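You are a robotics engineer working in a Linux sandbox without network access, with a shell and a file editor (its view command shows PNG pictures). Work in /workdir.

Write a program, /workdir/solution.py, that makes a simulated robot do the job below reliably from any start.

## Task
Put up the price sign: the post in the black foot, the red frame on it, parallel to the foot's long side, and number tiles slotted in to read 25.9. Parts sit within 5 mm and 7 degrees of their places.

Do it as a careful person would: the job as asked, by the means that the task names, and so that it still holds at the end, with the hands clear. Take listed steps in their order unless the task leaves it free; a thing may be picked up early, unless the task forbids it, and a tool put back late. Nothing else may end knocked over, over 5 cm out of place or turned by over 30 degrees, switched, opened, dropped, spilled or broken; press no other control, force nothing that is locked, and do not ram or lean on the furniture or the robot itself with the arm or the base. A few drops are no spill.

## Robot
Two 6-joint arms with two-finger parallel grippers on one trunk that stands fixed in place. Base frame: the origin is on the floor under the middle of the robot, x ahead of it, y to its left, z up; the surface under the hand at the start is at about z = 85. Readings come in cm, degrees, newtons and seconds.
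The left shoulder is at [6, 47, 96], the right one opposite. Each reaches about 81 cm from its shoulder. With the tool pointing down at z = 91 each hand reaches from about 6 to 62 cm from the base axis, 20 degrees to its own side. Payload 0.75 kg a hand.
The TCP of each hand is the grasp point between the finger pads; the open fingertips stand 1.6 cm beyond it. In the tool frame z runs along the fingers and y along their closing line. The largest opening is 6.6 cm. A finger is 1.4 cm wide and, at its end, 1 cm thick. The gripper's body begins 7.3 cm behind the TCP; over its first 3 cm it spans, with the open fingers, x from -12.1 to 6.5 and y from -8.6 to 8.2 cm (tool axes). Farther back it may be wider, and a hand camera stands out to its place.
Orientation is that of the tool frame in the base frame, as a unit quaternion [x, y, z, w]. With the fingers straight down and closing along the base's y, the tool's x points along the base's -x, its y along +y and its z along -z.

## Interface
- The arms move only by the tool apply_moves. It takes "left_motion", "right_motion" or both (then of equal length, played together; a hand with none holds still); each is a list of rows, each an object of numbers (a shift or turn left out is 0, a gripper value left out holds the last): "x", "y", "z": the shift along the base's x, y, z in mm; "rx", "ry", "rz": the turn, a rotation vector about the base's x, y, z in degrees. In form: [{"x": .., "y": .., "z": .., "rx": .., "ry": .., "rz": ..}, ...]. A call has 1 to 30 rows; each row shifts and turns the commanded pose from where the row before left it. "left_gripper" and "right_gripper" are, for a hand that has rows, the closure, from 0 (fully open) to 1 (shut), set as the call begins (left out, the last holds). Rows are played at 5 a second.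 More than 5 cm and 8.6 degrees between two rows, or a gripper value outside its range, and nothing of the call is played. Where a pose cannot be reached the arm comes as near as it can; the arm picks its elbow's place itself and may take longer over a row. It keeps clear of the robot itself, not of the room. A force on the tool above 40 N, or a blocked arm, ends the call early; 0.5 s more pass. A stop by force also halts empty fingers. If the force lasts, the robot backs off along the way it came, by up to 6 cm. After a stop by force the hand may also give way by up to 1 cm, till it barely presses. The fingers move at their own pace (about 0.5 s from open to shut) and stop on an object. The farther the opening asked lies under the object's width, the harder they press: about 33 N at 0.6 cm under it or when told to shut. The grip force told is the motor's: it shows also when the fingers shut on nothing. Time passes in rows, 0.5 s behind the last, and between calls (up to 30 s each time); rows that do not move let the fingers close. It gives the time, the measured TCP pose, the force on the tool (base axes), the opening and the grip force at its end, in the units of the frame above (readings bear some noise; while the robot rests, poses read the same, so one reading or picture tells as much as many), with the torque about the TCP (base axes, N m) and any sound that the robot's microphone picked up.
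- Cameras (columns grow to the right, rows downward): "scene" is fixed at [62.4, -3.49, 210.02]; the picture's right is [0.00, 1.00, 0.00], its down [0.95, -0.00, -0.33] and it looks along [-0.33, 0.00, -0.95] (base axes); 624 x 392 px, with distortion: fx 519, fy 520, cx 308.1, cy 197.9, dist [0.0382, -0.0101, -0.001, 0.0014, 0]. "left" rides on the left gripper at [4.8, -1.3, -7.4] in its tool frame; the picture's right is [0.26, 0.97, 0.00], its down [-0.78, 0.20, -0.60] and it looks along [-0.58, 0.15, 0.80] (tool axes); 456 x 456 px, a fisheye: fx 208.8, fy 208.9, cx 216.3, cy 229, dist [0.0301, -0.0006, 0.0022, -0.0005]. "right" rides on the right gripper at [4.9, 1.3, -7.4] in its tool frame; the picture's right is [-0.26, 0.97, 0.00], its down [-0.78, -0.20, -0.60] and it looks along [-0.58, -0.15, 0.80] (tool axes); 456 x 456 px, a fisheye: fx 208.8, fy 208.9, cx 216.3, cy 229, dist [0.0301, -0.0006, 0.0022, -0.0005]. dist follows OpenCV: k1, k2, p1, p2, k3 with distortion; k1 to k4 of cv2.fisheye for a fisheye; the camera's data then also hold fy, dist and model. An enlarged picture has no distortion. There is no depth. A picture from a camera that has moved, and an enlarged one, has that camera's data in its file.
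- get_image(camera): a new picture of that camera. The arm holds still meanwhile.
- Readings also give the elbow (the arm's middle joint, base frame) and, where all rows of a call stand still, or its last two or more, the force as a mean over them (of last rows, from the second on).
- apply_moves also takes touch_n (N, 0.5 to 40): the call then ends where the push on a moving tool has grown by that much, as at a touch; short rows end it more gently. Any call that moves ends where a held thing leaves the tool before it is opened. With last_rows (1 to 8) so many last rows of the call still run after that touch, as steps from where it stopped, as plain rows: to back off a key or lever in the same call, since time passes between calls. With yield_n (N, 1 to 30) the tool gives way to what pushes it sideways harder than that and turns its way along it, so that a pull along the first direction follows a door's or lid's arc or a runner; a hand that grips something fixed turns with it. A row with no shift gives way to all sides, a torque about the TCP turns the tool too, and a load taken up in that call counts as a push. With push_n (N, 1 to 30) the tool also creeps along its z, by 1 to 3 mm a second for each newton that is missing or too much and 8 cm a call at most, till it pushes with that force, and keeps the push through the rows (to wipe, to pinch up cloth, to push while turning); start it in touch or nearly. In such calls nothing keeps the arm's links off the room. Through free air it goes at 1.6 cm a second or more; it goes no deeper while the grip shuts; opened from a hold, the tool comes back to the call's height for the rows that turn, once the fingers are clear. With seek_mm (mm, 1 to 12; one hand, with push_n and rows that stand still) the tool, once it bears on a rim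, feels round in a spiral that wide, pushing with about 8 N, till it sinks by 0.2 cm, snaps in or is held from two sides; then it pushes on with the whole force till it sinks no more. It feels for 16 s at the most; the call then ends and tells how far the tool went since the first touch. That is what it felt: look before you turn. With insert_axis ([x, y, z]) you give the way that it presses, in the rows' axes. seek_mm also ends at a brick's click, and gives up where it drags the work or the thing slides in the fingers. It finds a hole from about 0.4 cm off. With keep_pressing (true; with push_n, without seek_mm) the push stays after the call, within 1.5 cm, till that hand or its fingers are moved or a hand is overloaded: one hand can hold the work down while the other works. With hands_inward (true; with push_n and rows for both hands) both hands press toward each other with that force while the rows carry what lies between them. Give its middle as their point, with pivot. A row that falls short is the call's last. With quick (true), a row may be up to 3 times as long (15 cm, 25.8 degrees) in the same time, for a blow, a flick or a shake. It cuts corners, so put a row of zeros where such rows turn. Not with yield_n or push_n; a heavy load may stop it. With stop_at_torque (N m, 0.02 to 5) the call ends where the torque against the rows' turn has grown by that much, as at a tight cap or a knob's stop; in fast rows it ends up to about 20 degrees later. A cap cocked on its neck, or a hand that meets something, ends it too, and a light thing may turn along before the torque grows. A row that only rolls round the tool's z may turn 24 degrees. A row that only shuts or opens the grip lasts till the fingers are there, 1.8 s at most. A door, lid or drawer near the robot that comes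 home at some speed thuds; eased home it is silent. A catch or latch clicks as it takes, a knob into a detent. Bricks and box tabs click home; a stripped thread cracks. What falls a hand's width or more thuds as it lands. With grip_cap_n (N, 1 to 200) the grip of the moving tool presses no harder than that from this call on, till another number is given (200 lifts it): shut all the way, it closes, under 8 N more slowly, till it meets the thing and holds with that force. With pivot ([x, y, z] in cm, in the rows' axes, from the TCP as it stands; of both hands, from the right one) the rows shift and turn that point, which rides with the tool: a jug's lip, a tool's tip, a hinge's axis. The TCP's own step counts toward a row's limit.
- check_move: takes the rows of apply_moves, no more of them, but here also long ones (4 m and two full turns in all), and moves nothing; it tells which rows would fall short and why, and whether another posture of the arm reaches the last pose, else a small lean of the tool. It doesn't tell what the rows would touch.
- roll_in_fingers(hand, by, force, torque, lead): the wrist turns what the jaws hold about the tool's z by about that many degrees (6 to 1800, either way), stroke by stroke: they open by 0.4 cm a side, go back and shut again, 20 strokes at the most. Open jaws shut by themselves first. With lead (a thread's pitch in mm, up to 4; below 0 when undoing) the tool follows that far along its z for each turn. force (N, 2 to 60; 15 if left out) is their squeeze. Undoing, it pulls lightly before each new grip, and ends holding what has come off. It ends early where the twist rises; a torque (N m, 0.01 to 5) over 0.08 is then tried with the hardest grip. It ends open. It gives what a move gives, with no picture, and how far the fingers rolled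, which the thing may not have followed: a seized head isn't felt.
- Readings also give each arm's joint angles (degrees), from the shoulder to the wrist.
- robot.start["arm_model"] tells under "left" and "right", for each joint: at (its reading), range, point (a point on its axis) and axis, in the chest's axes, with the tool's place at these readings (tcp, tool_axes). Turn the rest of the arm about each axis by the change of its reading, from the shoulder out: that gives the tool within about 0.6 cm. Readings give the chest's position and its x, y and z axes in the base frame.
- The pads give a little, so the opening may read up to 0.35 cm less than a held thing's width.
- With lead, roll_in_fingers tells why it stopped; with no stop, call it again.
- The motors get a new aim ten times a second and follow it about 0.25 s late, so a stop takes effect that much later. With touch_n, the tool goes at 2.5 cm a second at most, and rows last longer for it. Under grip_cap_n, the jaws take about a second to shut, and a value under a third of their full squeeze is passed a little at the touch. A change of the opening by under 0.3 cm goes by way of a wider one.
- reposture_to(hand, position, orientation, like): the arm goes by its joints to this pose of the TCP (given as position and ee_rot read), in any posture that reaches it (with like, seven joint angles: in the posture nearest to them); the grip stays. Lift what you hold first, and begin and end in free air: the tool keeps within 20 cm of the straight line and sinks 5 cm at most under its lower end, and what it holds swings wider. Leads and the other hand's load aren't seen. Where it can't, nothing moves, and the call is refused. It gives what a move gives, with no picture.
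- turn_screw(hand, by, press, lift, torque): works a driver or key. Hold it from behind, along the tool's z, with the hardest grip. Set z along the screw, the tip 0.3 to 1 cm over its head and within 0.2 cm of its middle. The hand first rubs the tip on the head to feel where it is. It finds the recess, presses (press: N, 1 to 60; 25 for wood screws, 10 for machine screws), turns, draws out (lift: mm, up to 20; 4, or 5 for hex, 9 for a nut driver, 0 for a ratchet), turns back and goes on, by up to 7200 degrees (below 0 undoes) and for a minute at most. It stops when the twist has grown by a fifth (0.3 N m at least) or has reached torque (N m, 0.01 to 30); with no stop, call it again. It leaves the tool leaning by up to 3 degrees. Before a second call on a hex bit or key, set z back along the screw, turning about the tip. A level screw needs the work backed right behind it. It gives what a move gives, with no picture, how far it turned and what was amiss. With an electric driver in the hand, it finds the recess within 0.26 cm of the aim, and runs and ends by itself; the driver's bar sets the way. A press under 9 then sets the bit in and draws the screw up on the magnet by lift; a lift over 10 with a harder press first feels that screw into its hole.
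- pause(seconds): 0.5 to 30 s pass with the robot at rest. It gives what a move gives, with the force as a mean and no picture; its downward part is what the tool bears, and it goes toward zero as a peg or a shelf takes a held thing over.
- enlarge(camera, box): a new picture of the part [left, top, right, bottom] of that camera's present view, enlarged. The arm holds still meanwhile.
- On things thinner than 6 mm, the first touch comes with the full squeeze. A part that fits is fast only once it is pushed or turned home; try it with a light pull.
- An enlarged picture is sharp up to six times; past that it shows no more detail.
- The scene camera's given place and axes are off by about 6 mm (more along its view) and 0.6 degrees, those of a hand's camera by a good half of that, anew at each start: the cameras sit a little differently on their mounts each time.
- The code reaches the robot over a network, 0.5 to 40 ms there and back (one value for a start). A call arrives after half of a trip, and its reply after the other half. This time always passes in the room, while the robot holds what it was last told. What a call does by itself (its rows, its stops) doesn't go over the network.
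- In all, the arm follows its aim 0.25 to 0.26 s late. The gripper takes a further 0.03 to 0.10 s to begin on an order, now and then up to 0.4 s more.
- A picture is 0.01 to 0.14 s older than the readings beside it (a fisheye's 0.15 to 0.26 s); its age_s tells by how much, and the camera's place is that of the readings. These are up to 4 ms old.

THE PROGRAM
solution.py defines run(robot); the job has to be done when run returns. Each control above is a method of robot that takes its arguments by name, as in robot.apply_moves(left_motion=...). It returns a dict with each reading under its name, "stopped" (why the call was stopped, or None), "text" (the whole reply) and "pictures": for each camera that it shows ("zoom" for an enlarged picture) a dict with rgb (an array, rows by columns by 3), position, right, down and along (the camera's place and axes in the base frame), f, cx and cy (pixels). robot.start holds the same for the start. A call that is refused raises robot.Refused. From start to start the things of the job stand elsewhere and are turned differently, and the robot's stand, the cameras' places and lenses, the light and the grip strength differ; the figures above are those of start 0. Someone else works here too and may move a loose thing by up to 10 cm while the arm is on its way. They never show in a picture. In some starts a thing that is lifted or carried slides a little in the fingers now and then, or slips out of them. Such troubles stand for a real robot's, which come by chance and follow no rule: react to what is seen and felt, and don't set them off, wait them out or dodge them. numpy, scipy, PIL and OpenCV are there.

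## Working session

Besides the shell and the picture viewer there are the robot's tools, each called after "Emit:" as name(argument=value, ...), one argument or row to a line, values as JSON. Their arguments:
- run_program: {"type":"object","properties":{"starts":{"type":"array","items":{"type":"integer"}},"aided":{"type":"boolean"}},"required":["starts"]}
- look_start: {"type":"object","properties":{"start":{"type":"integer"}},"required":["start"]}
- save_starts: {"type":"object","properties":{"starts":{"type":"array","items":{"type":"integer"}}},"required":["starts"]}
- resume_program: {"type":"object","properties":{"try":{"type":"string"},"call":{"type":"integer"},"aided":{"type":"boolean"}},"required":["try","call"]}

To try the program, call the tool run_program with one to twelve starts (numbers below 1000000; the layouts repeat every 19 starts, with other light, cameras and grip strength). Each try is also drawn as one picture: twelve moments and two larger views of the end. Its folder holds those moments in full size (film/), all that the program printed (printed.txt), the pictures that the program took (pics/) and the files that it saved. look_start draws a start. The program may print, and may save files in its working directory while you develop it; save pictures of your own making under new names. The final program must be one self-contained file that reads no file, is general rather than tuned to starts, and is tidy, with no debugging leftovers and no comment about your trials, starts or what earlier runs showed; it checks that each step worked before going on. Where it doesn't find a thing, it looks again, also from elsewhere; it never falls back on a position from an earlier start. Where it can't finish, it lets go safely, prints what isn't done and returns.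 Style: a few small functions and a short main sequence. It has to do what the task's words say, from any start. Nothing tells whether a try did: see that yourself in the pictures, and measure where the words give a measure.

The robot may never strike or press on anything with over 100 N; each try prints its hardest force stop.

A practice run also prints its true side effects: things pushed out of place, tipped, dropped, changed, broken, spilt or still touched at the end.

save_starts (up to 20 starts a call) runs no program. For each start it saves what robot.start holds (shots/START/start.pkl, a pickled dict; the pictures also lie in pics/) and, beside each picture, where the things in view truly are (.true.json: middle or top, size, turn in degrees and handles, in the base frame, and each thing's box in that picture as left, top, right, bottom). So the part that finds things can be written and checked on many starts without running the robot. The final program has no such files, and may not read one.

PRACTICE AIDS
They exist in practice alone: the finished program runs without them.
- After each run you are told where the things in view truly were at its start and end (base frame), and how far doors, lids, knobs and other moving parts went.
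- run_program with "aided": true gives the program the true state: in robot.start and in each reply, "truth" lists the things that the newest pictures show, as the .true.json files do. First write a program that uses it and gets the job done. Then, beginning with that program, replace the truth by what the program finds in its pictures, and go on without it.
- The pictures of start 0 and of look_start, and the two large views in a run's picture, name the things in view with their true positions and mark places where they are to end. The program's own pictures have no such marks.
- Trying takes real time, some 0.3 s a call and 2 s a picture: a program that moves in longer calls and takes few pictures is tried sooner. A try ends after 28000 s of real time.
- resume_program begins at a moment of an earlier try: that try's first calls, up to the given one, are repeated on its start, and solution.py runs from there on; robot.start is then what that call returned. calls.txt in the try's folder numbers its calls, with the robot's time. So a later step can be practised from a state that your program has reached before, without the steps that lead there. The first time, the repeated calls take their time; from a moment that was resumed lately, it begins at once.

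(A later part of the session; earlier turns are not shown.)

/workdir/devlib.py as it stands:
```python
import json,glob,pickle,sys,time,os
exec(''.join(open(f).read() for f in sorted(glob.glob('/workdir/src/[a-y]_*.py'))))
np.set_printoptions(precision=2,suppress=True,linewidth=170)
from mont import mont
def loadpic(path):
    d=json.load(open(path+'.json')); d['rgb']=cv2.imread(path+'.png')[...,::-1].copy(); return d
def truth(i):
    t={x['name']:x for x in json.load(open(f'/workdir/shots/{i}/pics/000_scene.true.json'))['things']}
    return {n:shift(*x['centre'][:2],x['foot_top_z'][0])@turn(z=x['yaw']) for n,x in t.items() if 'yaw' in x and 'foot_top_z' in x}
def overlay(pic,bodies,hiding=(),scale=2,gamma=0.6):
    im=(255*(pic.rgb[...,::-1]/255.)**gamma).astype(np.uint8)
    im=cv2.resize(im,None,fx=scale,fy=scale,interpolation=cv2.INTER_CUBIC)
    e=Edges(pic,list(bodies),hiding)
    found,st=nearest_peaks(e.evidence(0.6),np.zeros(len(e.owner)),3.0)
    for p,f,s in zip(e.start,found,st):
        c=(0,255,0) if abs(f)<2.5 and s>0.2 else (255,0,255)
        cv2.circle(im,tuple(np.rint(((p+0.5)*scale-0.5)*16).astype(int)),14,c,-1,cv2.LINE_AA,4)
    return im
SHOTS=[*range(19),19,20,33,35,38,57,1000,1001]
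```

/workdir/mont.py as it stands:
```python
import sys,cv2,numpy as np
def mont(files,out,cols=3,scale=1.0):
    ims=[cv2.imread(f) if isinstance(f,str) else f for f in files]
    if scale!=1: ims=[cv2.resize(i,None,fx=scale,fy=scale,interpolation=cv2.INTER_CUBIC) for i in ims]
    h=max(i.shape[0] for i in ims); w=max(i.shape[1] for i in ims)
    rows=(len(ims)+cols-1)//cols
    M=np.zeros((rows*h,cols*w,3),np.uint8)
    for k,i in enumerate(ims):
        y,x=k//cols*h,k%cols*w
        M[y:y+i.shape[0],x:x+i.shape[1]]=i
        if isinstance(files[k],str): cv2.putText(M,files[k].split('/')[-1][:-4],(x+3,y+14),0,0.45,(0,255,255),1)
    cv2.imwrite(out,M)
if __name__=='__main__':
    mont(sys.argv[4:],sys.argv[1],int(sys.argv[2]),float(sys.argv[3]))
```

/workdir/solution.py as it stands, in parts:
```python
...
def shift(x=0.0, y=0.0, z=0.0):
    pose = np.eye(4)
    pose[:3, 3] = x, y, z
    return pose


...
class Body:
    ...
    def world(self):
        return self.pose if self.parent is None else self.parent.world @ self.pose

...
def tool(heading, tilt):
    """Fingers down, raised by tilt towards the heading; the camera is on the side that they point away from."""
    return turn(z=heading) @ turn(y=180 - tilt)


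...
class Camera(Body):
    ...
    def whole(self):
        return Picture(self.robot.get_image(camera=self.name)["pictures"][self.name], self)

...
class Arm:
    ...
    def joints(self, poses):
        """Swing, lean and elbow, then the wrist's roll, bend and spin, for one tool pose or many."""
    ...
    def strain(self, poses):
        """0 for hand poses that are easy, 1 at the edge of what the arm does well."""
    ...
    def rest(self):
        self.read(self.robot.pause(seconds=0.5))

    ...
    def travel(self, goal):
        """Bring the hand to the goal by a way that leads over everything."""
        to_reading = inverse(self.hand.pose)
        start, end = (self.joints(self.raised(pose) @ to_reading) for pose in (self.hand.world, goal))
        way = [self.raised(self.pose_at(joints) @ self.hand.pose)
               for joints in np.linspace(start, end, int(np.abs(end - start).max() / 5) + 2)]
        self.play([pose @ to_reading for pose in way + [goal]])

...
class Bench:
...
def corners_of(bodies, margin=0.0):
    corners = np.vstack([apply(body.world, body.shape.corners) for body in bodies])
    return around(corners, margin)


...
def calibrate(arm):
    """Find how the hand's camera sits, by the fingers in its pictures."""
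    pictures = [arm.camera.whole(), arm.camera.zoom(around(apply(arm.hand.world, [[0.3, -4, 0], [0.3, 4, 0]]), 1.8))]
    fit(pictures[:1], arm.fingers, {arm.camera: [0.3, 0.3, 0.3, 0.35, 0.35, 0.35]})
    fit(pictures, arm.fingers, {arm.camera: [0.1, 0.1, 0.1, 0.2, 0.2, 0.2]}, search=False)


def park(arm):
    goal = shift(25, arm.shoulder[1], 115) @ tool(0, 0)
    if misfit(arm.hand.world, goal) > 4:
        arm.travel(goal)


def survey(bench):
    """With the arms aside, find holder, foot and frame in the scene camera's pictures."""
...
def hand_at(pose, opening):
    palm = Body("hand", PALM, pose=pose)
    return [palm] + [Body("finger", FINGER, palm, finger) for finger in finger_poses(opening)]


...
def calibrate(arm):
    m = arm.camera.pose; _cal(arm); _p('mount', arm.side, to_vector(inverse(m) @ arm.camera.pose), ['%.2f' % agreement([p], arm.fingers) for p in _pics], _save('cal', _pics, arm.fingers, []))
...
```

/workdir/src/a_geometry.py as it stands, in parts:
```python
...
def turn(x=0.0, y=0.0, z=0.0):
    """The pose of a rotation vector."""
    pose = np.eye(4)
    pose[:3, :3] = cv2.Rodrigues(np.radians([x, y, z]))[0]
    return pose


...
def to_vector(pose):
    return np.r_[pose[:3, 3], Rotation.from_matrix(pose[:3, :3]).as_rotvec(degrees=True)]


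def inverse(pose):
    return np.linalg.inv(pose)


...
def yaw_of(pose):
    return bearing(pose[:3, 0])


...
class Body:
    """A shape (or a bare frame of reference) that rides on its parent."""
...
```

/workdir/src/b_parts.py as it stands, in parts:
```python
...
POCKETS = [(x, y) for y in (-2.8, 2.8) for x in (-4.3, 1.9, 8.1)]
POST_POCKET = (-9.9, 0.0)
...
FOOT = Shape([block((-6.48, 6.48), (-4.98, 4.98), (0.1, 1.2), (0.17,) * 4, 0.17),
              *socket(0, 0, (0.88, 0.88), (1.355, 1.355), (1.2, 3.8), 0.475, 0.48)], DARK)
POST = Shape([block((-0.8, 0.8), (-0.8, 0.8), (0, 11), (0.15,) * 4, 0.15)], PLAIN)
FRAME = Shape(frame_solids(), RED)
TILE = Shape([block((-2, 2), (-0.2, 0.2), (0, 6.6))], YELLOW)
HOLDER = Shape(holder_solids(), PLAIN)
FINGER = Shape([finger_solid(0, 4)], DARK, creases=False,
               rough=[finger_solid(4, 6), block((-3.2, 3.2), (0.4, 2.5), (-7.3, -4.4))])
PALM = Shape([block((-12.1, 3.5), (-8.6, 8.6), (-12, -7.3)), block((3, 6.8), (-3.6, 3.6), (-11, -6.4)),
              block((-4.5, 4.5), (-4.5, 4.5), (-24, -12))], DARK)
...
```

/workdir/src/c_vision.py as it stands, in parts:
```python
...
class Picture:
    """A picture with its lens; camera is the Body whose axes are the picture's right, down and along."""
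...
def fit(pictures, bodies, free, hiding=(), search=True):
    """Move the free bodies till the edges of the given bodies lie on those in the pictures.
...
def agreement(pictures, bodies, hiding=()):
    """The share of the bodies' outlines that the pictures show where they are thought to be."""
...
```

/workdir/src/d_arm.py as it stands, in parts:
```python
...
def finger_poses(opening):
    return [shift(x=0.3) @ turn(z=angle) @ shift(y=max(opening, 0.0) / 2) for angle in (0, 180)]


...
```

```bash
cd /workdir/runs/015_start0 && head -48 log.txt | cut -c1-210
```

```text
[2 0s] mount left [-0.29  0.31 -0.37  0.09 -0.02 -0.53] ['1.00', '1.00'] o01
[4 0s] mount right [-0.08  0.09  0.64 -0.36  0.07  0.21] ['0.96', '0.94'] o02
[15 20s] look right holder o03 hand [-0.39  0.80  0.28  0.44 -0.58 -0.78] ['0.93', '0.90']
[21 32s] look left frame o04 hand [-0.71  0.90 -1.05  1.10  4.47 -8.53] ['0.84', '0.16']
[22 38s] GRASP post right [0.00 0.00 9.60] heading 90 tilt 35 effort 0.32
[23 39s]   opening right 3.80 -> 3.8
[27 45s] look right holder o05 hand [-0.46  0.72  0.48  0.61 -0.59 -0.80] ['0.92', '0.95']
[28 50s]   down right calls 1 [-0.17 -0.11 -0.02] 0.20
[31 51s] look right holder o06 hand [-0.44  0.69  0.41  0.43 -0.51 -1.02] ['0.91', '0.98']
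[32 56s]   down right calls 1 [-0.09 -0.06 -0.04] 0.11
[33 58s]   opening right 0.00 -> 1.5
[43 73s] load post o07 off [-3.24 -3.55 17.79 -1.76 -3.19 -0.69] grip [-0.07 -0.00 -0.01 -0.31  1.40  0.28] true-est [ 0.98 -2.44  0.62] yaw 1 tilts 2 0
[43 73s]      hands [ 0.61  2.37  0.78  5.49 -0.59 -3.12] [ 0.34  1.81  0.54 -0.88  0.58 -8.64] 0.89/0.85 0.46/0.45 0.76/0.82 0.86/0.52
[46 86s]   down right calls 3 [-0.17 -0.05 -0.22] 0.19
[52 88s] load post o08 off [ 1.02  0.65  2.47  2.21 -0.37 -0.88] grip [-0.05  0.00 -0.05 -0.20 -0.10  0.18] true-est [ 0.26 -1.32  0.13] yaw 2 tilts 5 0
[52 88s]      hands [ 0.17  1.26  0.73  6.26 -1.68 -2.74] [ 0.38  1.87  0.63 -0.58  0.43 -8.54] 0.73/0.91 0.45/0.20 0.55/0.79 0.84/0.17
[54 95s]   down right calls 2 [ 0.05 -0.06  0.17] 0.10
[60 97s] load post o09 off [ 0.42  0.09  0.78  0.61 -0.89  0.71] grip [-0.05  0.00 -0.07 -0.19 -0.76  0.15] true-est [ 0.17 -1.07  0.02] yaw 1 tilts 6 0
[60 97s]      hands [ 0.05  1.04  0.63  6.44 -1.44 -3.63] [ 0.40  1.84  0.66 -0.60  0.40 -8.56] 0.51/0.89 0.43/0.35 0.38/0.81 0.99/0.16
[62 105s]   down right calls 2 [ 0.04 -0.03 -0.02] 0.06
[68 107s] load post o10 off [ 0.04 -0.40  0.36 -1.16  0.30  0.11] grip [-0.07  0.00 -0.03 -0.27 -0.24  0.07] true-est [ 0.49 -1.03  0.04] yaw 1 tilts 7 0
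[68 107s]      hands [ 0.24  0.97  0.57  6.26 -0.83 -3.62] [ 0.42  1.84  0.66 -0.65  0.41 -8.58] 0.46/0.84 0.47/0.37 0.47/0.81 0.99/0.14
[80 142s]   down right calls 12 [0.04 0.02 0.14] 0.06
[86 144s] load post o11 off [-0.01 -0.05  0.54 -0.34  0.09  0.82] grip [-0.06  0.00 -0.05 -0.28 -0.10  0.02] true-est [ 0.51 -1.00  0.16] yaw 0 tilts 6 0
[86 144s]      hands [ 0.27  0.97  0.64  5.79 -0.64 -4.24] [ 0.42  1.85  0.67 -0.56  0.34 -8.59] 0.66/0.87 0.47/0.29 0.31/0.85 0.99/0.17
[87 148s]   step [ 0.04  0.27  2.43  0.57 -0.12  0.62] F [5.7, 5.9, 9.8]
[93 150s] load post o12 off [0.10 0.30 0.03 1.02 0.63 0.68] grip [-0.07 -0.00 -0.05 -0.30 -0.40  0.12] true-est [ 0.50 -0.84 -0.03] yaw 0 tilts 6 0
[93 150s]      hands [ 0.21  0.81  0.42  5.04 -0.68 -4.03] [ 0.24  2.00  0.74 -0.27  0.87 -8.82] 0.71/0.88 0.41/0.20 0.44/0.87 0.95/0.13
[94 154s]   opening right 3.10 -> 3.07
[95 156s] GRASP frame left [-1.10  0.00  6.30] heading 0 tilt 30 effort 0.33
[97 165s]   opening left 3.35 -> 3.38
[101 169s] look left frame o13 hand [-0.54  1.28  0.63 -1.08  1.37 -8.41] ['0.95', '0.54']
[102 175s]   down left calls 1 [-0.22  0.06 -0.00] 0.23
[105 176s] look left frame o14 hand [-0.54  1.21  0.44 -1.02  3.20 -8.72] ['0.79', '0.78']
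[106 181s]   down left calls 1 [-0.01  0.05  0.03] 0.06
[107 182s]   opening left 0.00 -> 1.09
[117 200s] load frame o15 off [-1.99 -0.89 10.28 -3.59  1.14 -2.20] grip [ 0.21 -0.01 -0.13  0.85  2.32  0.08] true-est [-2.02  8.90  5.87] yaw -6 tilts 4 90
[117 200s]      hands [ 0.89  0.67 -0.50  1.00  1.87 -8.35] [-0.05  0.56  0.87  0.15 -0.81 -1.06] 0.76/0.91 0.54/0.83 0.55/0.81 0.28/0.76
[118 207s]   down left calls 1 [-0.07  0.18  0.07] 0.20
[124 209s] load frame o16 off [-0.23  0.05  2.32  0.13 -0.33 -0.49] grip [ 0.21 -0.01 -0.14  0.85  2.48  0.09] true-est [-2.11  8.85  6.03] yaw -7 tilts 1 90
[124 209s]      hands [ 1.08  0.74 -0.38  1.24  1.46 -8.62] [-0.01  0.53  0.97  0.19 -0.80 -1.12] 0.57/0.90 0.58/0.94 0.17/0.90 0.12/0.70
[126 217s]   down left calls 2 [-0.08  0.01  0.17] 0.09
[132 219s] load frame o17 off [ 0.04 -0.27  0.75 -0.68 -0.38 -0.04] grip [ 0.18 -0.01 -0.17  0.83  2.06  0.14] true-est [-1.94  8.83  5.90] yaw -6 tilts 1 90
[132 219s]      hands [ 1.03  0.64 -0.43  1.69  1.66 -8.98] [-0.07  0.62  0.79  0.18 -0.75 -1.26] 0.46/0.92 0.55/0.90 0.48/0.64 0.10/0.68
[134 228s]   down left calls 2 [ 0.03 -0.05 -0.12] 0.07
[140 230s] load frame o18 off [ 0.21 -0.19  0.46 -1.30 -0.49 -0.54] grip [ 0.18 -0.02 -0.17  0.85  2.02  0.22] true-est [-1.87  8.99  5.79] yaw -5 tilts 1 90
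[140 230s]      hands [ 0.87  0.62 -0.44  2.76  0.85 -9.15] [-0.15  0.67  0.63  0.32 -0.56 -1.05] 0.75/0.89 0.74/0.79 0.72/0.63 0.04/0.56
[142 239s]   down left calls 2 [ 0.01 -0.00 -0.03] 0.03
```

```bash
cd /workdir/runs/015_start0 && python ../../mont.py ../../tmp/m.png 2 0.62 o07*.jpg o11*.jpg
```

```text
(no output)
```

View /workdir/tmp/m.png

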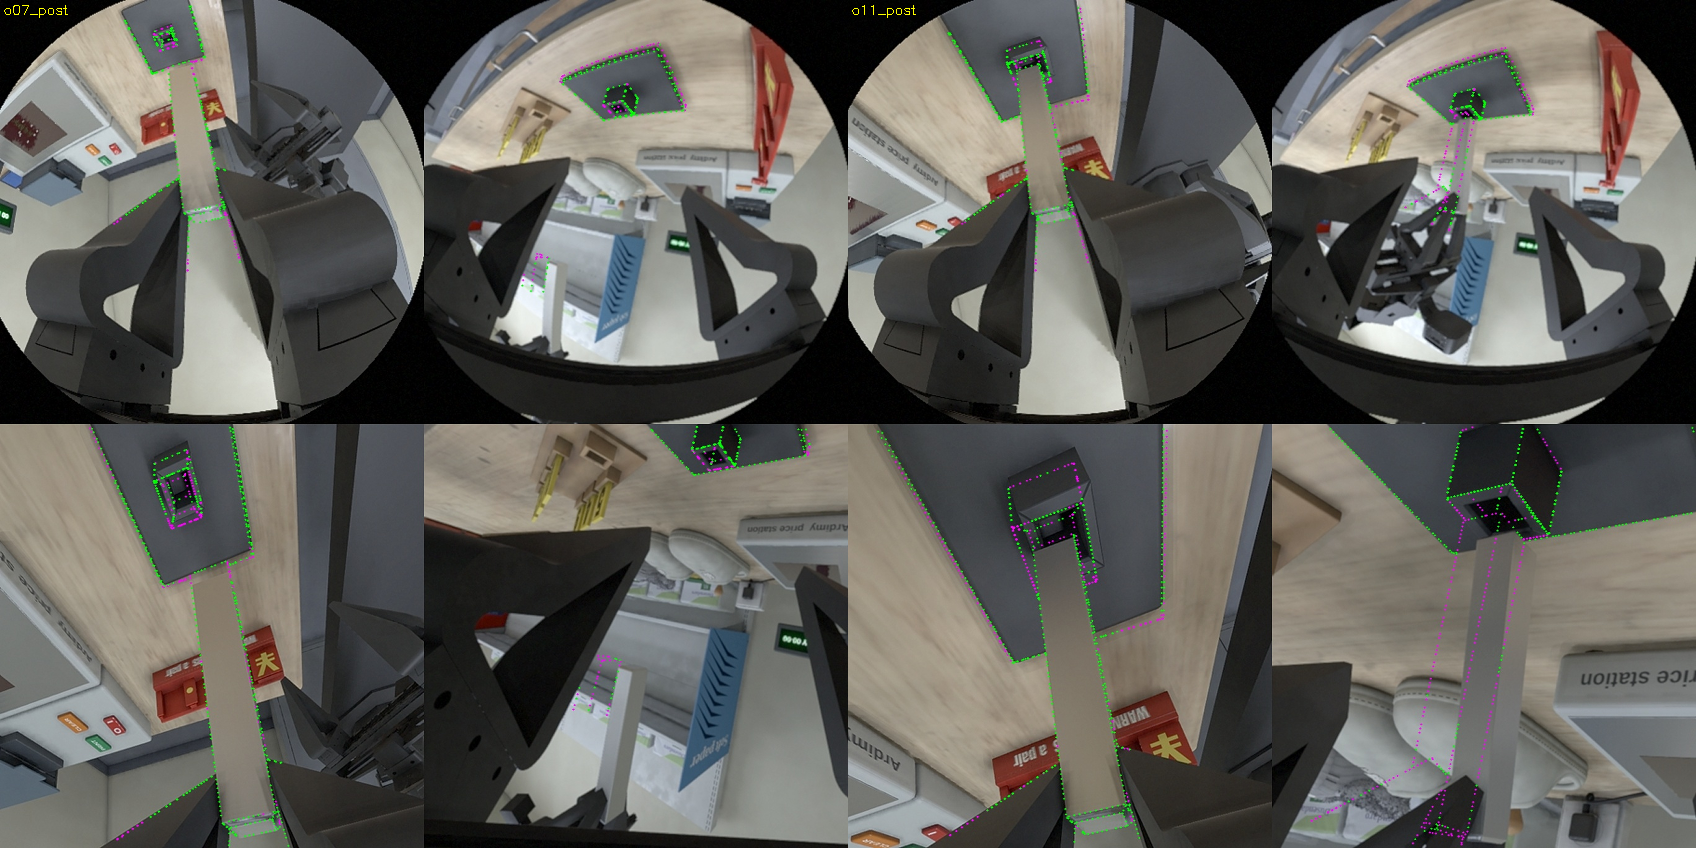

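```bash
cd /workdir && cat > collect.py <<'E'
def run(robot):
    import pickle
    bench=Bench(robot); rng=np.random.default_rng(2)
    for arm in bench.arms: calibrate(arm)
    survey(bench); out=[]
    for arm in bench.arms:
        n=0
        while n<14:
            part=bench.parts[rng.integers(3)]
            pose=shift(*(part.world[:3,3]+[0,0,rng.uniform(4,14)]))@tool(rng.uniform(-180,180),rng.uniform(10,55))@shift(z=-rng.uniform(6,16))
            if arm.strain(pose)>0.85 or corners_of(hand_at(pose,6.6))[:,2].min()<100.5: continue
            arm.travel(pose); arm.rest(); n+=1
            out.append(dict(side=arm.side,reading=arm.reading.pose,mount=arm.camera.pose,pic=arm.camera.whole().data,q=arm.joints(arm.reading.pose),way=arm.way,base=part.name))
        park(arm)
    pickle.dump(dict(views=out,poses={p.name:p.pose for p in bench.parts[:3]},truth=robot.get_image(camera='scene').get('truth')),open('d.pkl','wb'))
def run0(robot): pass
E
cat src/[a-g]_*.py collect.py > solution.py
```

```text
(no output)
```

Emit:
run_program(
  starts=[3,7],
  aided=true,
)

```text
start 3: the program ran to its end; ended at 215 s after 108 calls; force stops 0; side effects: none; picture: runs/016_start3/film.png
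truly, at the start (base frame, cm): sign foot middle [35.0, -7.7, 86.9], turned -164.0 degrees; sign post middle [43.8, -26.6, 91.1], turned -101.0 degrees; price frame middle [39.9, 7.6, 88.8], turned 28.0 degrees; number two tile middle [37.5, -43.7, 88.9], turned -101.0 degrees; number five tile middle [45.4, -32.7, 88.9], turned -101.0 degrees; number nine tile middle [43.0, -44.8, 88.9], turned -101.0 degrees; number eight tile middle [40.0, -31.6, 88.9], turned -101.0 degrees; number one tile middle [38.7, -37.6, 88.9], turned -101.0 degrees; number four tile middle [44.2, -38.7, 88.9], turned -101.0 degrees; tile holder middle [41.9, -36.2, 86.2], turned -101.0 degrees; power switch middle [52.7, 10.5, 90.0], turned to 10.0 degrees (shut -10.0, open 10.0); clear key middle [57.5, 8.0, 89.9], slid to -0.0 (shut 0.0, open 0.3); print key middle [57.5, 13.0, 89.9], slid to -0.0 (shut 0.0, open 0.3); right-foot cream plush mule middle [67.0, -27.6, 88.8], turned -87.0 degrees; left-foot cream plush mule middle [67.0, -39.9, 88.7], turned -93.0 degrees; price station middle [66.5, 1.5, 95.7], turned -90.0 degrees
truly, at the end (base frame, cm): sign foot middle [35.0, -7.7, 86.9], turned -164.0 degrees; sign post middle [43.8, -26.6, 91.1], turned -101.0 degrees; price frame middle [39.9, 7.6, 88.8], turned 28.0 degrees; number two tile middle [37.5, -43.7, 88.9], turned -101.0 degrees; number five tile middle [45.4, -32.7, 88.9], turned -101.0 degrees; number nine tile middle [43.0, -44.8, 88.9], turned -101.0 degrees; number one tile middle [38.7, -37.6, 88.9], turned -101.0 degrees; number four tile middle [44.2, -38.7, 88.9], turned -101.0 degrees; number eight tile middle [40.0, -31.6, 88.9], turned -101.0 degrees; tile holder middle [41.9, -36.2, 86.2], turned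 -101.0 degrees
truly, parts that move: power switch turns from -10 (shut) to 10 (open) degrees: 10 at the start, 10 to 10 on the way, 10 at the end; clear key slides from 0 (shut) to 3 (open) mm: -0 at the start, -0 to -0 on the way, -0 at the end; print key slides from 0 (shut) to 3 (open) mm: -0 at the start, -0 to -0 on the way, -0 at the end; left bench drawer slides from 0 (shut) to 380 (open) mm: 0 at the start, 0 to 0 on the way, 0 at the end; printer lid turns from 0 (shut) to 105 (open) degrees: -0 at the start, -0 to -0 on the way, -0 at the end

start 7: the program ran to its end; ended at 185 s after 100 calls; force stops 0; side effects: none; picture: runs/016_start7/film.png
truly, at the start (base frame, cm): sign foot middle [31.6, 3.8, 86.9], turned -27.0 degrees; sign post middle [39.9, -17.6, 91.1], turned -97.0 degrees; price frame middle [44.6, -1.8, 88.8], turned -102.0 degrees; number two tile middle [34.9, -35.1, 88.9], turned -97.0 degrees; number five tile middle [42.0, -23.5, 88.9], turned -97.0 degrees; number nine tile middle [40.5, -35.8, 88.9], turned -97.0 degrees; number eight tile middle [36.4, -22.8, 88.9], turned -97.0 degrees; number one tile middle [35.7, -29.0, 88.9], turned -97.0 degrees; number four tile middle [41.2, -29.6, 88.9], turned -97.0 degrees; tile holder middle [38.7, -27.3, 86.2], turned -97.0 degrees; power switch middle [52.7, 15.5, 90.0], turned to 10.0 degrees (shut -10.0, open 10.0); clear key middle [57.5, 13.0, 89.9], slid to -0.0 (shut 0.0, open 0.3); print key middle [57.5, 18.0, 89.9], slid to -0.0 (shut 0.0, open 0.3); right-foot cream plush mule middle [67.0, -22.6, 88.8], turned -87.0 degrees; left bench drawer middle [42.2, -26.2, 69.1], slid to 0.0 (shut 0.0, open 38.0); price station middle [66.5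, 6.5, 95.7], turned -90.0 degrees
truly, at the end (base frame, cm): sign foot middle [31.6, 3.8, 86.9], turned -27.0 degrees; sign post middle [39.9, -17.6, 91.1], turned -97.0 degrees; price frame middle [44.6, -1.8, 88.8], turned -102.0 degrees; number two tile middle [34.9, -35.1, 88.9], turned -97.0 degrees; number five tile middle [42.0, -23.5, 88.9], turned -97.0 degrees; number nine tile middle [40.5, -35.8, 88.9], turned -97.0 degrees; number one tile middle [35.7, -29.0, 88.9], turned -97.0 degrees; number four tile middle [41.2, -29.6, 88.9], turned -97.0 degrees; number eight tile middle [36.4, -22.8, 88.9], turned -97.0 degrees; tile holder middle [38.7, -27.3, 86.2], turned -97.0 degrees
truly, parts that move: power switch turns from -10 (shut) to 10 (open) degrees: 10 at the start, 10 to 10 on the way, 10 at the end; clear key slides from 0 (shut) to 3 (open) mm: -0 at the start, -0 to -0 on the way, -0 at the end; print key slides from 0 (shut) to 3 (open) mm: -0 at the start, -0 to -0 on the way, -0 at the end; left bench drawer slides from 0 (shut) to 380 (open) mm: 0 at the start, 0 to 0 on the way, 0 at the end; printer lid turns from 0 (shut) to 105 (open) degrees: -0 at the start, -0 to -0 on the way, -0 at the end
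```

```bash
cd /workdir && cat > t4.py <<'E'
from devlib import *
class FakeArm(Arm):
    def __init__(s,side):
        s.side=side; s.shoulder=np.array([6.0, 47.0 if side == "left" else -47.0, 96.0]); s.hand=Body('hand',PALM)
def world(st,true=True):
    D=pickle.load(open(f'runs/016_start{st}/d.pkl','rb')); T=truth(st)
    foot,frame,holder=[Body(n,s,pose=D['poses'][n]) for n,s in (('foot',FOOT),('frame',FRAME),('holder',HOLDER))]
    tiles=[Body('t',TILE,holder,shift(x,y,0.6)) for x,y in POCKETS]; post=Body('p',POST,holder,shift(*POST_POCKET,0.6))
    if abs(yaw_of(inverse(T['price frame'])@frame.pose))>90: frame.pose=frame.pose@turn(z=180); print('flipped frame')
    off=np.mean([(T[n]-b.world)[:3,3] for n,b in (('sign foot',foot),('price frame',frame),('sign post',post))],axis=0)
    if true:
        for b in (foot,frame,holder): b.pose=shift(*off)@b.pose
    return D,[foot,frame,holder,post,*tiles],off
if __name__=='__main__':
  for st in (3,7):
    D,parts,off=world(st); print('offset',off); res=[]; last={}
    for v in D['views']:
        rd=Body('r',pose=v['reading']); hand=Body('hand',PALM,rd); cam=Body('c',None,hand,v['mount'])
        fing=[Body('f',FINGER,hand,p) for p in finger_poses(6.6)]; pic=[Picture(v['pic'],cam)]
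        best=(0,)
        for start in (last.get(v['side'],np.eye(4)),np.eye(4),turn(z=-7),turn(z=7)):
            hand.pose=start
            fit(pic,parts,{hand:[1,1,1,3,3,3]},fing); fit(pic,parts,{hand:[.5,.5,.5,2,2,2]},fing); a=agreement(pic,parts,fing)
            if a>best[0]: best=(a,hand.pose)
            if a>0.8: break
        if best[0]>0.7: last[v['side']]=best[1]
        print(v['side'][0],v['base'][:4],'%.2f'%best[0],to_vector(best[1]),v['q'].round(),v['way'].round()); res.append((v,*best))
    pickle.dump(res,open(f'tmp/res{st}.pkl','wb'))
E
python t4.py
```

```text
offset [ 0.17 -1.23  0.  ]
l fram 0.81 [-0.1  -0.34 -1.18  1.42 -1.9  -5.88] [-43.   5.  96. -11.  48.  17.] [-1.  1.  1. -1. -1.  1.]
l fram 0.78 [-0.69  0.4  -1.28 -1.15 -2.84 -5.91] [-34.   1. 108. -50.  35.  66.] [ 1.  1.  1. -1. -1.  1.]
l fram 0.82 [ 0.73  0.47 -0.55 -0.23  3.24 -5.53] [-75.   5. 100.  52.  56. -82.] [-1.  1.  1.  1. -1. -1.]
l fram 0.93 [ 0.64  0.35 -0.36 -0.9   3.23 -1.13] [-73.  46.  37.  45. 104. -96.] [ 1.  1.  1. -1. -1. -1.]
l fram 0.81 [-0.36 -0.31 -1.11 -0.79 -4.24 -2.88] [-37.  40.  47. -19.  93.  80.] [ 1. -1.  1.  1. -1.  1.]
l fram 0.76 [ 0.08 -0.59 -0.78  2.64 -2.36 -3.97] [-45.  31.  60.  -6.  80.  20.] [-1. -1.  1.  1. -1.  1.]
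l foot 0.78 [ 0.26 -0.45 -0.56  2.48  1.22 -4.67] [-69.  31.  56.  13.  68. -29.] [-1. -1.  1.  1. -1. -1.]
l fram 0.80 [-0.64 -0.16 -1.48 -1.59 -4.14 -3.12] [-30.  33.  61. -35.  85.  84.] [ 1. -1.  1. -1. -1.  1.]
l fram 0.75 [ 0.55  0.02 -0.58  2.2   3.3  -4.08] [-59.  27.  61.  17.  80. -56.] [-1. -1.  1.  1. -1. -1.]
l foot 0.76 [-0.03  0.   -0.57  1.89  0.31 -6.17] [-66.  27.  73.  13.  44. -23.] [-1.  0.  1.  1. -1. -1.]
l fram 0.52 [ 0.58  0.4  -0.05  1.38  4.66 -3.71] [-63.  34.  53.  23.  88. -77.] [ 1. -1.  1.  0. -1. -1.]
l fram 0.60 [ 0.79  0.66 -0.19  0.3   4.25 -3.8 ] [-71.  34.  58.  38.  88. -90.] [-1. -1.  1.  0. -1. -1.]
l fram 0.82 [-0.65 -0.27 -1.82 -1.24 -4.02 -2.85] [-25.  30.  58. -35.  90.  81.] [ 1. -1.  1. -1. -1.  1.]
l foot 0.74 [-0.86  0.3  -0.75 -1.41 -3.79 -4.99] [-45.  26.  77. -50.  51.  71.] [-1.  1.  1. -1. -1.  1.]
r hold 0.64 [-1.27  0.39 -1.02 -2.58 -5.25 -3.84] [ 27.  19.  71. -11.  95. 113.] [ 1.  0.  1. -0. -1.  1.]
r fram 0.78 [ -0.25   0.82   0.18   2.64  -0.91 -10.69] [ 67.  24.  78. -34.  34.  45.] [ 1.  1.  1. -1. -1.  1.]
r hold 0.93 [-0.34 -0.4   0.13  7.44 -0.51 -7.03] [22. -3. 92. -4. 75. 15.] [-1. -1.  1.  1. -1. -0.]
r hold 0.85 [ 0.62 -0.3   0.56  2.42  7.06 -6.  ] [  4.  -1.  88.  16.  82. -53.] [-1.  1. -1.  1.  1. -1.]
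r hold 0.57 [-1.14  0.77 -0.33 -2.98 -1.45 -3.79] [ 26.  22.  67.  -9.  99. 126.] [ 1. -0.  1.  0. -1.  1.]
r hold 0.84 [ 0.74  0.62  1.12 -5.09  6.43 -3.22] [ -17.   16.   79.   41.  100. -105.] [-1. -1.  1.  0. -1. -1.]
r foot 0.95 [ 0.55 -0.39  0.64  0.45  8.21 -4.83] [ 45.  33.  51.  15.  92. -65.] [ 1. -1.  1. -1. -1. -1.]
r hold 0.51 [-0.13  0.65 -1.22 -2.58 -0.07 -2.18] [ 29.  29.  47. -13. 115. 128.] [-1. -1.  1. -1.  1.  1.]
r hold 0.81 [ 1.26  0.95  1.12 -2.95  6.46 -7.3 ] [-12.  -6. 110.  46.  68. -86.] [-1.  1.  1.  1. -1. -1.]
r hold 0.48 [-0.26  1.45 -2.06 -3.49 -3.39 -1.83] [ 44.  22.  63. -31. 108. 108.] [ 1.  1. -1. -1.  1.  1.]
r hold 0.77 [ 1.17  0.39  0.89 -0.16  6.52 -7.77] [ -5.  -9. 106.  34.  67. -66.] [-1. -0.  1.  1. -1. -1.]
r foot 0.96 [-0.04 -0.65  0.44  6.28  2.14 -7.9 ] [54. 14. 77.  0. 68.  0.] [ 1.  1.  1. -1. -1.  1.]
r foot 0.94 [-0.02 -0.74  0.38  6.7   2.98 -6.33] [53. 18. 64.  2. 81. -5.] [-1.  1. -1.  1.  1. -1.]
r hold 0.81 [ 0.7   0.17  0.6   2.24  4.63 -9.61] [  5. -16. 118.  22.  49. -38.] [-1.  1.  1.  1. -1. -1.]
offset [-1.19  1.55  0.  ]
l foot 0.94 [-0.31  0.21 -0.41 -0.08 -0.25  2.16] [-53.  41.  40. -12.  95.  58.] [-1. -1.  1.  0. -1.  1.]
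l foot 0.85 [-0.23  0.25 -0.27 -0.81 -0.22  2.28] [-41.  40.  46. -30.  95.  82.] [ 1. -1.  1.  1. -1.  1.]
l fram 0.94 [-0.22 -0.07 -0.43 -0.3   0.11  2.46] [-49.  31.  64.  -5.  53.   8.] [-1. -1.  1. -1. -1.  1.]
l fram 0.88 [-0.09  0.12 -0.41 -1.06 -0.45  2.78] [-43.  24.  81. -37.  33.  47.] [ 1.  1.  1. -1. -1.  1.]
l fram 0.95 [-0.06 -0.27 -0.38  0.2   0.62  2.68] [-71.  31.  67.  48.  58. -73.] [-1.  1.  1.  1. -1. -1.]
l foot 0.95 [-0.22 -0.62 -0.36 -0.57  0.14  2.39] [-68.  13.  80.  14.  61. -30.] [ 1. -1.  1.  1. -1. -1.]
l foot 0.95 [-0.39  0.04 -0.17 -1.18  0.16  2.51] [-48.  37.  55. -22.  82.  68.] [ 1. -1.  1. -1. -1.  1.]
l foot 0.91 [-0.42 -0.36 -0.54 -0.09  0.39  2.21] [-64.  11.  93.  14.  38. -22.] [-1.  1.  1.  1. -1. -1.]
l foot 0.87 [-0.15  0.38 -0.14 -0.74 -0.18  2.43] [-31.  47.  35. -48. 106.  92.] [ 1. -0.  1.  1. -1.  1.]
l foot 0.91 [-0.29  0.03 -0.21 -1.41  0.33  2.26] [-37.  12.  95. -54.  53.  81.] [-1.  1.  1. -1. -1.  1.]
l foot 0.89 [-0.43 -0.06 -0.33 -1.01  0.11  1.96] [-53.  40.  44. -11.  92.  55.] [-1. -1.  1.  1. -1.  1.]
l foot 0.97 [-0.32 -0.28 -0.46 -0.26  0.11  2.12] [-60.  14.  87.   2.  47.  -5.] [-1.  1.  1.  1. -1. -1.]
l fram 0.92 [-0.16 -0.18 -0.4   0.01 -0.18  2.6 ] [-60.  19.  79.  25.  39. -34.] [-1.  1.  1.  1. -1. -1.]
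l fram 0.93 [-0.12 -0.15 -0.33  0.34 -0.18  2.68] [-59.  26.  77.  32.  32. -42.] [ 1.  1.  1.  1. -1. -1.]
r hold 0.72 [ 0.16 -0.05  0.16  2.74 -0.36 -1.37] [  9. -12. 108.  29.  60. -52.] [ 1.  1.  1.  1. -1. -1.]
r fram 0.95 [ 0.07  1.48 -1.35 -2.47 -2.06 -0.09] [ 66.  39.  55. -39.  74.  77.] [ 1. -0.  1. -1. -1.  1.]
r foot 0.84 [-0.52  1.24 -0.42  1.98 -3.42 -1.04] [64. 28. 59. -3. 74. 10.] [-1. -1.  1.  1. -1.  0.]
r foot 0.93 [-0.46  1.16 -0.32  2.56 -3.14 -0.53] [62. 33. 42.  0. 88.  3.] [-1.  1. -1.  1.  1. -1.]
r hold 0.84 [-0.32  0.47 -0.44  2.09 -2.41 -1.78] [ 23. -16. 119.   9.  44. -15.] [-1.  1.  1.  1. -1. -1.]
r hold 0.80 [ 0.7   0.28  0.36  2.7   2.33 -0.94] [ -6.  -3. 106.  43.  74. -90.] [-1.  1.  1.  1. -1. -1.]
r foot 0.93 [ 0.27  1.19 -0.88 -1.84 -3.24 -0.45] [ 71.  39.  49. -17.  82.  58.] [ 1. -1.  1. -1. -1.  1.]
r fram 0.92 [-0.65  2.28 -0.94 -1.01 -2.31 -1.9 ] [ 58.  13.  93. -41.  31.  52.] [-1.  1.  1. -1. -1.  1.]
r hold 0.84 [ 0.67  0.76 -1.05 -3.5  -0.91  0.64] [ 61.  17.  82. -40.  95. 109.] [ 1.  1.  1.  1. -1.  1.]
r hold 0.76 [-0.06  0.    0.24  2.73  2.74 -0.05] [ 16.  17.  76.  16.  91. -95.] [-1. -1.  1.  0. -1. -1.]
r hold 0.77 [ 0.04  0.1  -0.01  3.28 -2.06 -0.98] [ 21.   1.  91.   9.  74. -29.] [ 1. -1.  1. -0. -1. -1.]
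r hold 0.69 [-0.16  0.13  0.06  3.26 -1.69 -0.61] [ 23.   3.  84.   7.  82. -25.] [ 1.  1.  1. -1. -1.  1.]
r hold 0.78 [ 0.81  0.6   0.33  1.87  2.91 -1.25] [  -5.    4.  106.   54.   76. -103.] [-1.  1.  1.  1. -1. -1.]
r hold 0.79 [ 0.8   0.53 -0.32 -2.57 -0.5   0.45] [ 48.  28.  62. -28. 106. 118.] [ 1.  0.  1.  1. -1.  1.]
```

```bash
cd /workdir; ls; ls src runs | head -60; wc -l src/*.py; cat src/a_geometry.py src/b_parts.py
```

```text
__pycache__
an1.py
an2.py
an3.py
an4.py
build.sh
cal_fing.py
cal_fing2.py
cal_frame.py
cal_rest.py
calib.py
collect.py
dev.py
devlib.py
explore1.py
explore2.py
explore3.py
explore4.py
explore5.py
explore6.py
feas.py
hooks.py
kin.py
layouts.py
lib0.py
mont.py
pics
runs
shots
solution.py
src
start0
t2.py
t3.py
t4.py
t_find.py
t_plan.py
t_plan2.py
test_glide.py
test_settle.py
tmp
runs:
002_start0
004_start0
005_start0
006_start0
006_start17
006_start4
007_start0
008_start0
009_start0
009_start4
010_start0
011_start4
012_start4
013_start1
013_start10
013_start11
013_start14
013_start2
013_start3
013_start5
013_start7
013_start8
013_start9
014_start0
015_start0
016_start3
016_start7

src:
a_geometry.py
b_parts.py
c_vision.py
d_arm.py
e_find.py
f_bench.py
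g_plan.py
h_job.py
  125 src/a_geometry.py
   60 src/b_parts.py
  212 src/c_vision.py
  186 src/d_arm.py
   67 src/e_find.py
   99 src/f_bench.py
   78 src/g_plan.py
  100 src/h_job.py
  927 total
import itertools
from collections import namedtuple

import cv2
import numpy as np
from scipy.spatial import ConvexHull
from scipy.spatial.transform import Rotation


# ---------------------------------------------------------------- poses (4 x 4 matrices, cm and degrees)

def shift(x=0.0, y=0.0, z=0.0):
    pose = np.eye(4)
    pose[:3, 3] = x, y, z
    return pose


def turn(x=0.0, y=0.0, z=0.0):
    """The pose of a rotation vector."""
    pose = np.eye(4)
    pose[:3, :3] = cv2.Rodrigues(np.radians([x, y, z]))[0]
    return pose


def from_vector(vector):
    return shift(*vector[:3]) @ turn(*vector[3:])


def to_vector(pose):
    return np.r_[pose[:3, 3], Rotation.from_matrix(pose[:3, :3]).as_rotvec(degrees=True)]


def inverse(pose):
    return np.linalg.inv(pose)


def apply(pose, points):
    return np.asarray(points, float) @ pose[:3, :3].T + pose[:3, 3]


def wrap(angle):
    return (angle + 180.0) % 360.0 - 180.0


def bearing(vector):
    return np.degrees(np.arctan2(vector[1], vector[0]))


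def yaw_of(pose):
    return bearing(pose[:3, 0])


def unit(vectors):
    return vectors / (np.linalg.norm(vectors, axis=-1, keepdims=True) + 1e-12)


# ---------------------------------------------------------------- shapes

class Shape:
    """A union of convex solids, with its faces' planes and with points along its edges.

    colour is the way in which the logarithm of its red, green and blue differs from what lies round it.
    The rough solids take up room and hide things, but their edges are not looked for.
    """

    def __init__(self, solids, colour, rough=(), creases=True):
        self.colour, self.creases = np.array(colour, float), creases
        self.solids = [np.array(corners, float) for corners in [*solids, *rough]]
        self.corners = np.vstack(self.solids)
        self.planes = np.tile([0.0, 0.0, 1.0, -1e3], (len(self.solids), 12, 1))
        samples, first = [], 0
        for index, corners in enumerate(self.solids):
            planes = ConvexHull(corners).equations
            planes = planes[np.unique(planes.round(4) + 0.0, axis=0, return_index=True)[1]]
            self.planes[index, :len(planes)] = planes
            on = np.abs(corners @ planes[:, :3].T + planes[:, 3]) < 1e-3
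            for a, b in itertools.combinations(range(len(corners)), 2):
                length = np.linalg.norm(corners[a] - corners[b])
                if index < len(solids) and (on[a] & on[b]).sum() >= 2 and length > 0.05:
                    count = int(np.ceil(length / 0.15))
                    samples += [(first + a, first + b, (k + 0.5) / count) for k in range(count)]
            first += len(corners)
        self.a, self.b, self.share = (np.array(column) for column in zip(*samples))
        span = self.corners[self.b] - self.corners[self.a]
        self.points = self.corners[self.a] + self.share[:, None] * span
        self.tangents = unit(span)


def block(x, y, z, bevel=(0, 0, 0, 0), rise=0.0):
    """A box over the ranges x, y, z; over the last rise its four sides lean in by bevel."""
    corners = list(itertools.product(x, y, (z[0], z[1] - rise)))
    if rise:
        corners += itertools.product((x[0] + bevel[0], x[1] - bevel[1]), (y[0] + bevel[2], y[1] - bevel[3]), [z[1]])
    return corners


def socket(x, y, inner, outer, z, mouth, rise):
    """Four walls round a hole at x, y (half sizes inner and outer) that widens by mouth over the last rise."""
    rings = [(inner, z[0]), (outer, z[0]), (inner, z[1] - rise), (np.add(inner, mouth), z[1]), (outer, z[1])]
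    signs = [(1, 1), (-1, 1), (-1, -1), (1, -1), (1, 1)]
    return [[(x + sx * half[0], y + sy * half[1], height) for half, height in rings for sx, sy in signs[k:k + 2]]
            for k in range(4)]


class Body:
    """A shape (or a bare frame of reference) that rides on its parent."""

    def __init__(self, name, shape=None, parent=None, pose=None):
        self.name, self.shape, self.parent = name, shape, parent
        self.pose = np.eye(4) if pose is None else pose

    @property
    def world(self):
        return self.pose if self.parent is None else self.parent.world @ self.pose

    @property
    def root(self):
        return self if self.parent is None else self.parent.root

    def ride_on(self, parent):
        self.pose = self.world if parent is None else inverse(parent.world) @ self.world
        self.parent = parent

    def rides_on(self, bodies):
        return self in bodies or (self.parent is not None and self.parent.rides_on(bodies))


# ---------------------------------------------------------------- the parts (origin under the middle, front towards -y)

BENCH = 85.0
RED, YELLOW, DARK, PLAIN = (1, -1, 0), (0, 1, -1), (-1 / 3, -1 / 3, -1 / 3), (0, 0, 0)
SLOTS = (-3.3, 1.11, 6.21)
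POCKETS = [(x, y) for y in (-2.8, 2.8) for x in (-4.3, 1.9, 8.1)]
POST_POCKET = (-9.9, 0.0)


def frame_solids():
    """The bar, the back, and the ribs and front lips between the slots."""
    solids = [block((-8.8, 8.8), (-1.19, 1.19), (0, 3)),
              block((-8.8, 8.8), (0.235, 0.6), (3, 7.7), (0, 0, 0.19, 0), 0.3)]
    ribs, lips = ([-8.8, *(x + end * half for x in SLOTS for end in (-1, 1)), 8.8] for half in (2.04, 1.74))
    for k in range(4):
        solids.append(block(ribs[2 * k:2 * k + 2], (-0.235, 0.235), (3, 7.39),
                            (0.13 * (k > 0), 0.13 * (k < 3), 0, 0), 0.17))
        solids.append(block(lips[2 * k:2 * k + 2], (-0.55, -0.235), (3, 7.39), (0, 0, 0, 0.14), 0.2))
    return solids


def holder_solids():
    """The plate and the pockets of the tiles and of the post."""
    pockets = [(x, y, 2.5, 0.76) for x, y in POCKETS] + [(*POST_POCKET, 1.38, 1.38)]
    return [block((-11.85, 11.85), (-4.6, 4.6), (0.12, 0.6))] + [
        block((x - a, x + a), (y - b, y + b), (0.6, 2.4)) for x, y, a, b in pockets]


def finger_solid(start, end):
    """The stretch of a finger between two distances from its tip; its pad lies at y = 0."""
    return [(side * x, y, 1.6 - d) for d in (start, end) for side in (-1, 1)
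            for x, y in ((0.5 + 0.302 * d, 0.072 * d), (0.475 + 0.194 * d, 0.09 + 0.46 * d))]


FOOT = Shape([block((-6.48, 6.48), (-4.98, 4.98), (0.1, 1.2), (0.17,) * 4, 0.17),
              *socket(0, 0, (0.88, 0.88), (1.355, 1.355), (1.2, 3.8), 0.475, 0.48)], DARK)
POST = Shape([block((-0.8, 0.8), (-0.8, 0.8), (0, 11), (0.15,) * 4, 0.15)], PLAIN)
FRAME = Shape(frame_solids(), RED)
TILE = Shape([block((-2, 2), (-0.2, 0.2), (0, 6.6))], YELLOW)
HOLDER = Shape(holder_solids(), PLAIN)
FINGER = Shape([finger_solid(0, 4)], DARK, creases=False,
               rough=[finger_solid(4, 6), block((-3.2, 3.2), (0.4, 2.5), (-7.3, -4.4))])
PALM = Shape([block((-12.1, 3.5), (-8.6, 8.6), (-12, -7.3)), block((3, 6.8), (-3.6, 3.6), (-11, -6.4)),
              block((-4.5, 4.5), (-4.5, 4.5), (-24, -12))], DARK)


def gap_between(one, other):
    """About how far two bodies are apart (below 0 where they overlap)."""
    gap = np.inf
    for a, b in ((one, other), (other, one)):
        points = apply(inverse(b.world) @ a.world, np.vstack([a.shape.corners, a.shape.points[::3]]))
        outside = np.maximum(b.shape.corners.min(axis=0) - points, points - b.shape.corners.max(axis=0)).max(axis=1)
        near = points[outside < outside.min() + 4]
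        if outside.min() > 6:
            return outside.min()
        planes = b.shape.planes
        gap = min(gap, (planes[..., :3] @ near.T + planes[..., 3:]).max(axis=1).min())
    return gap
```

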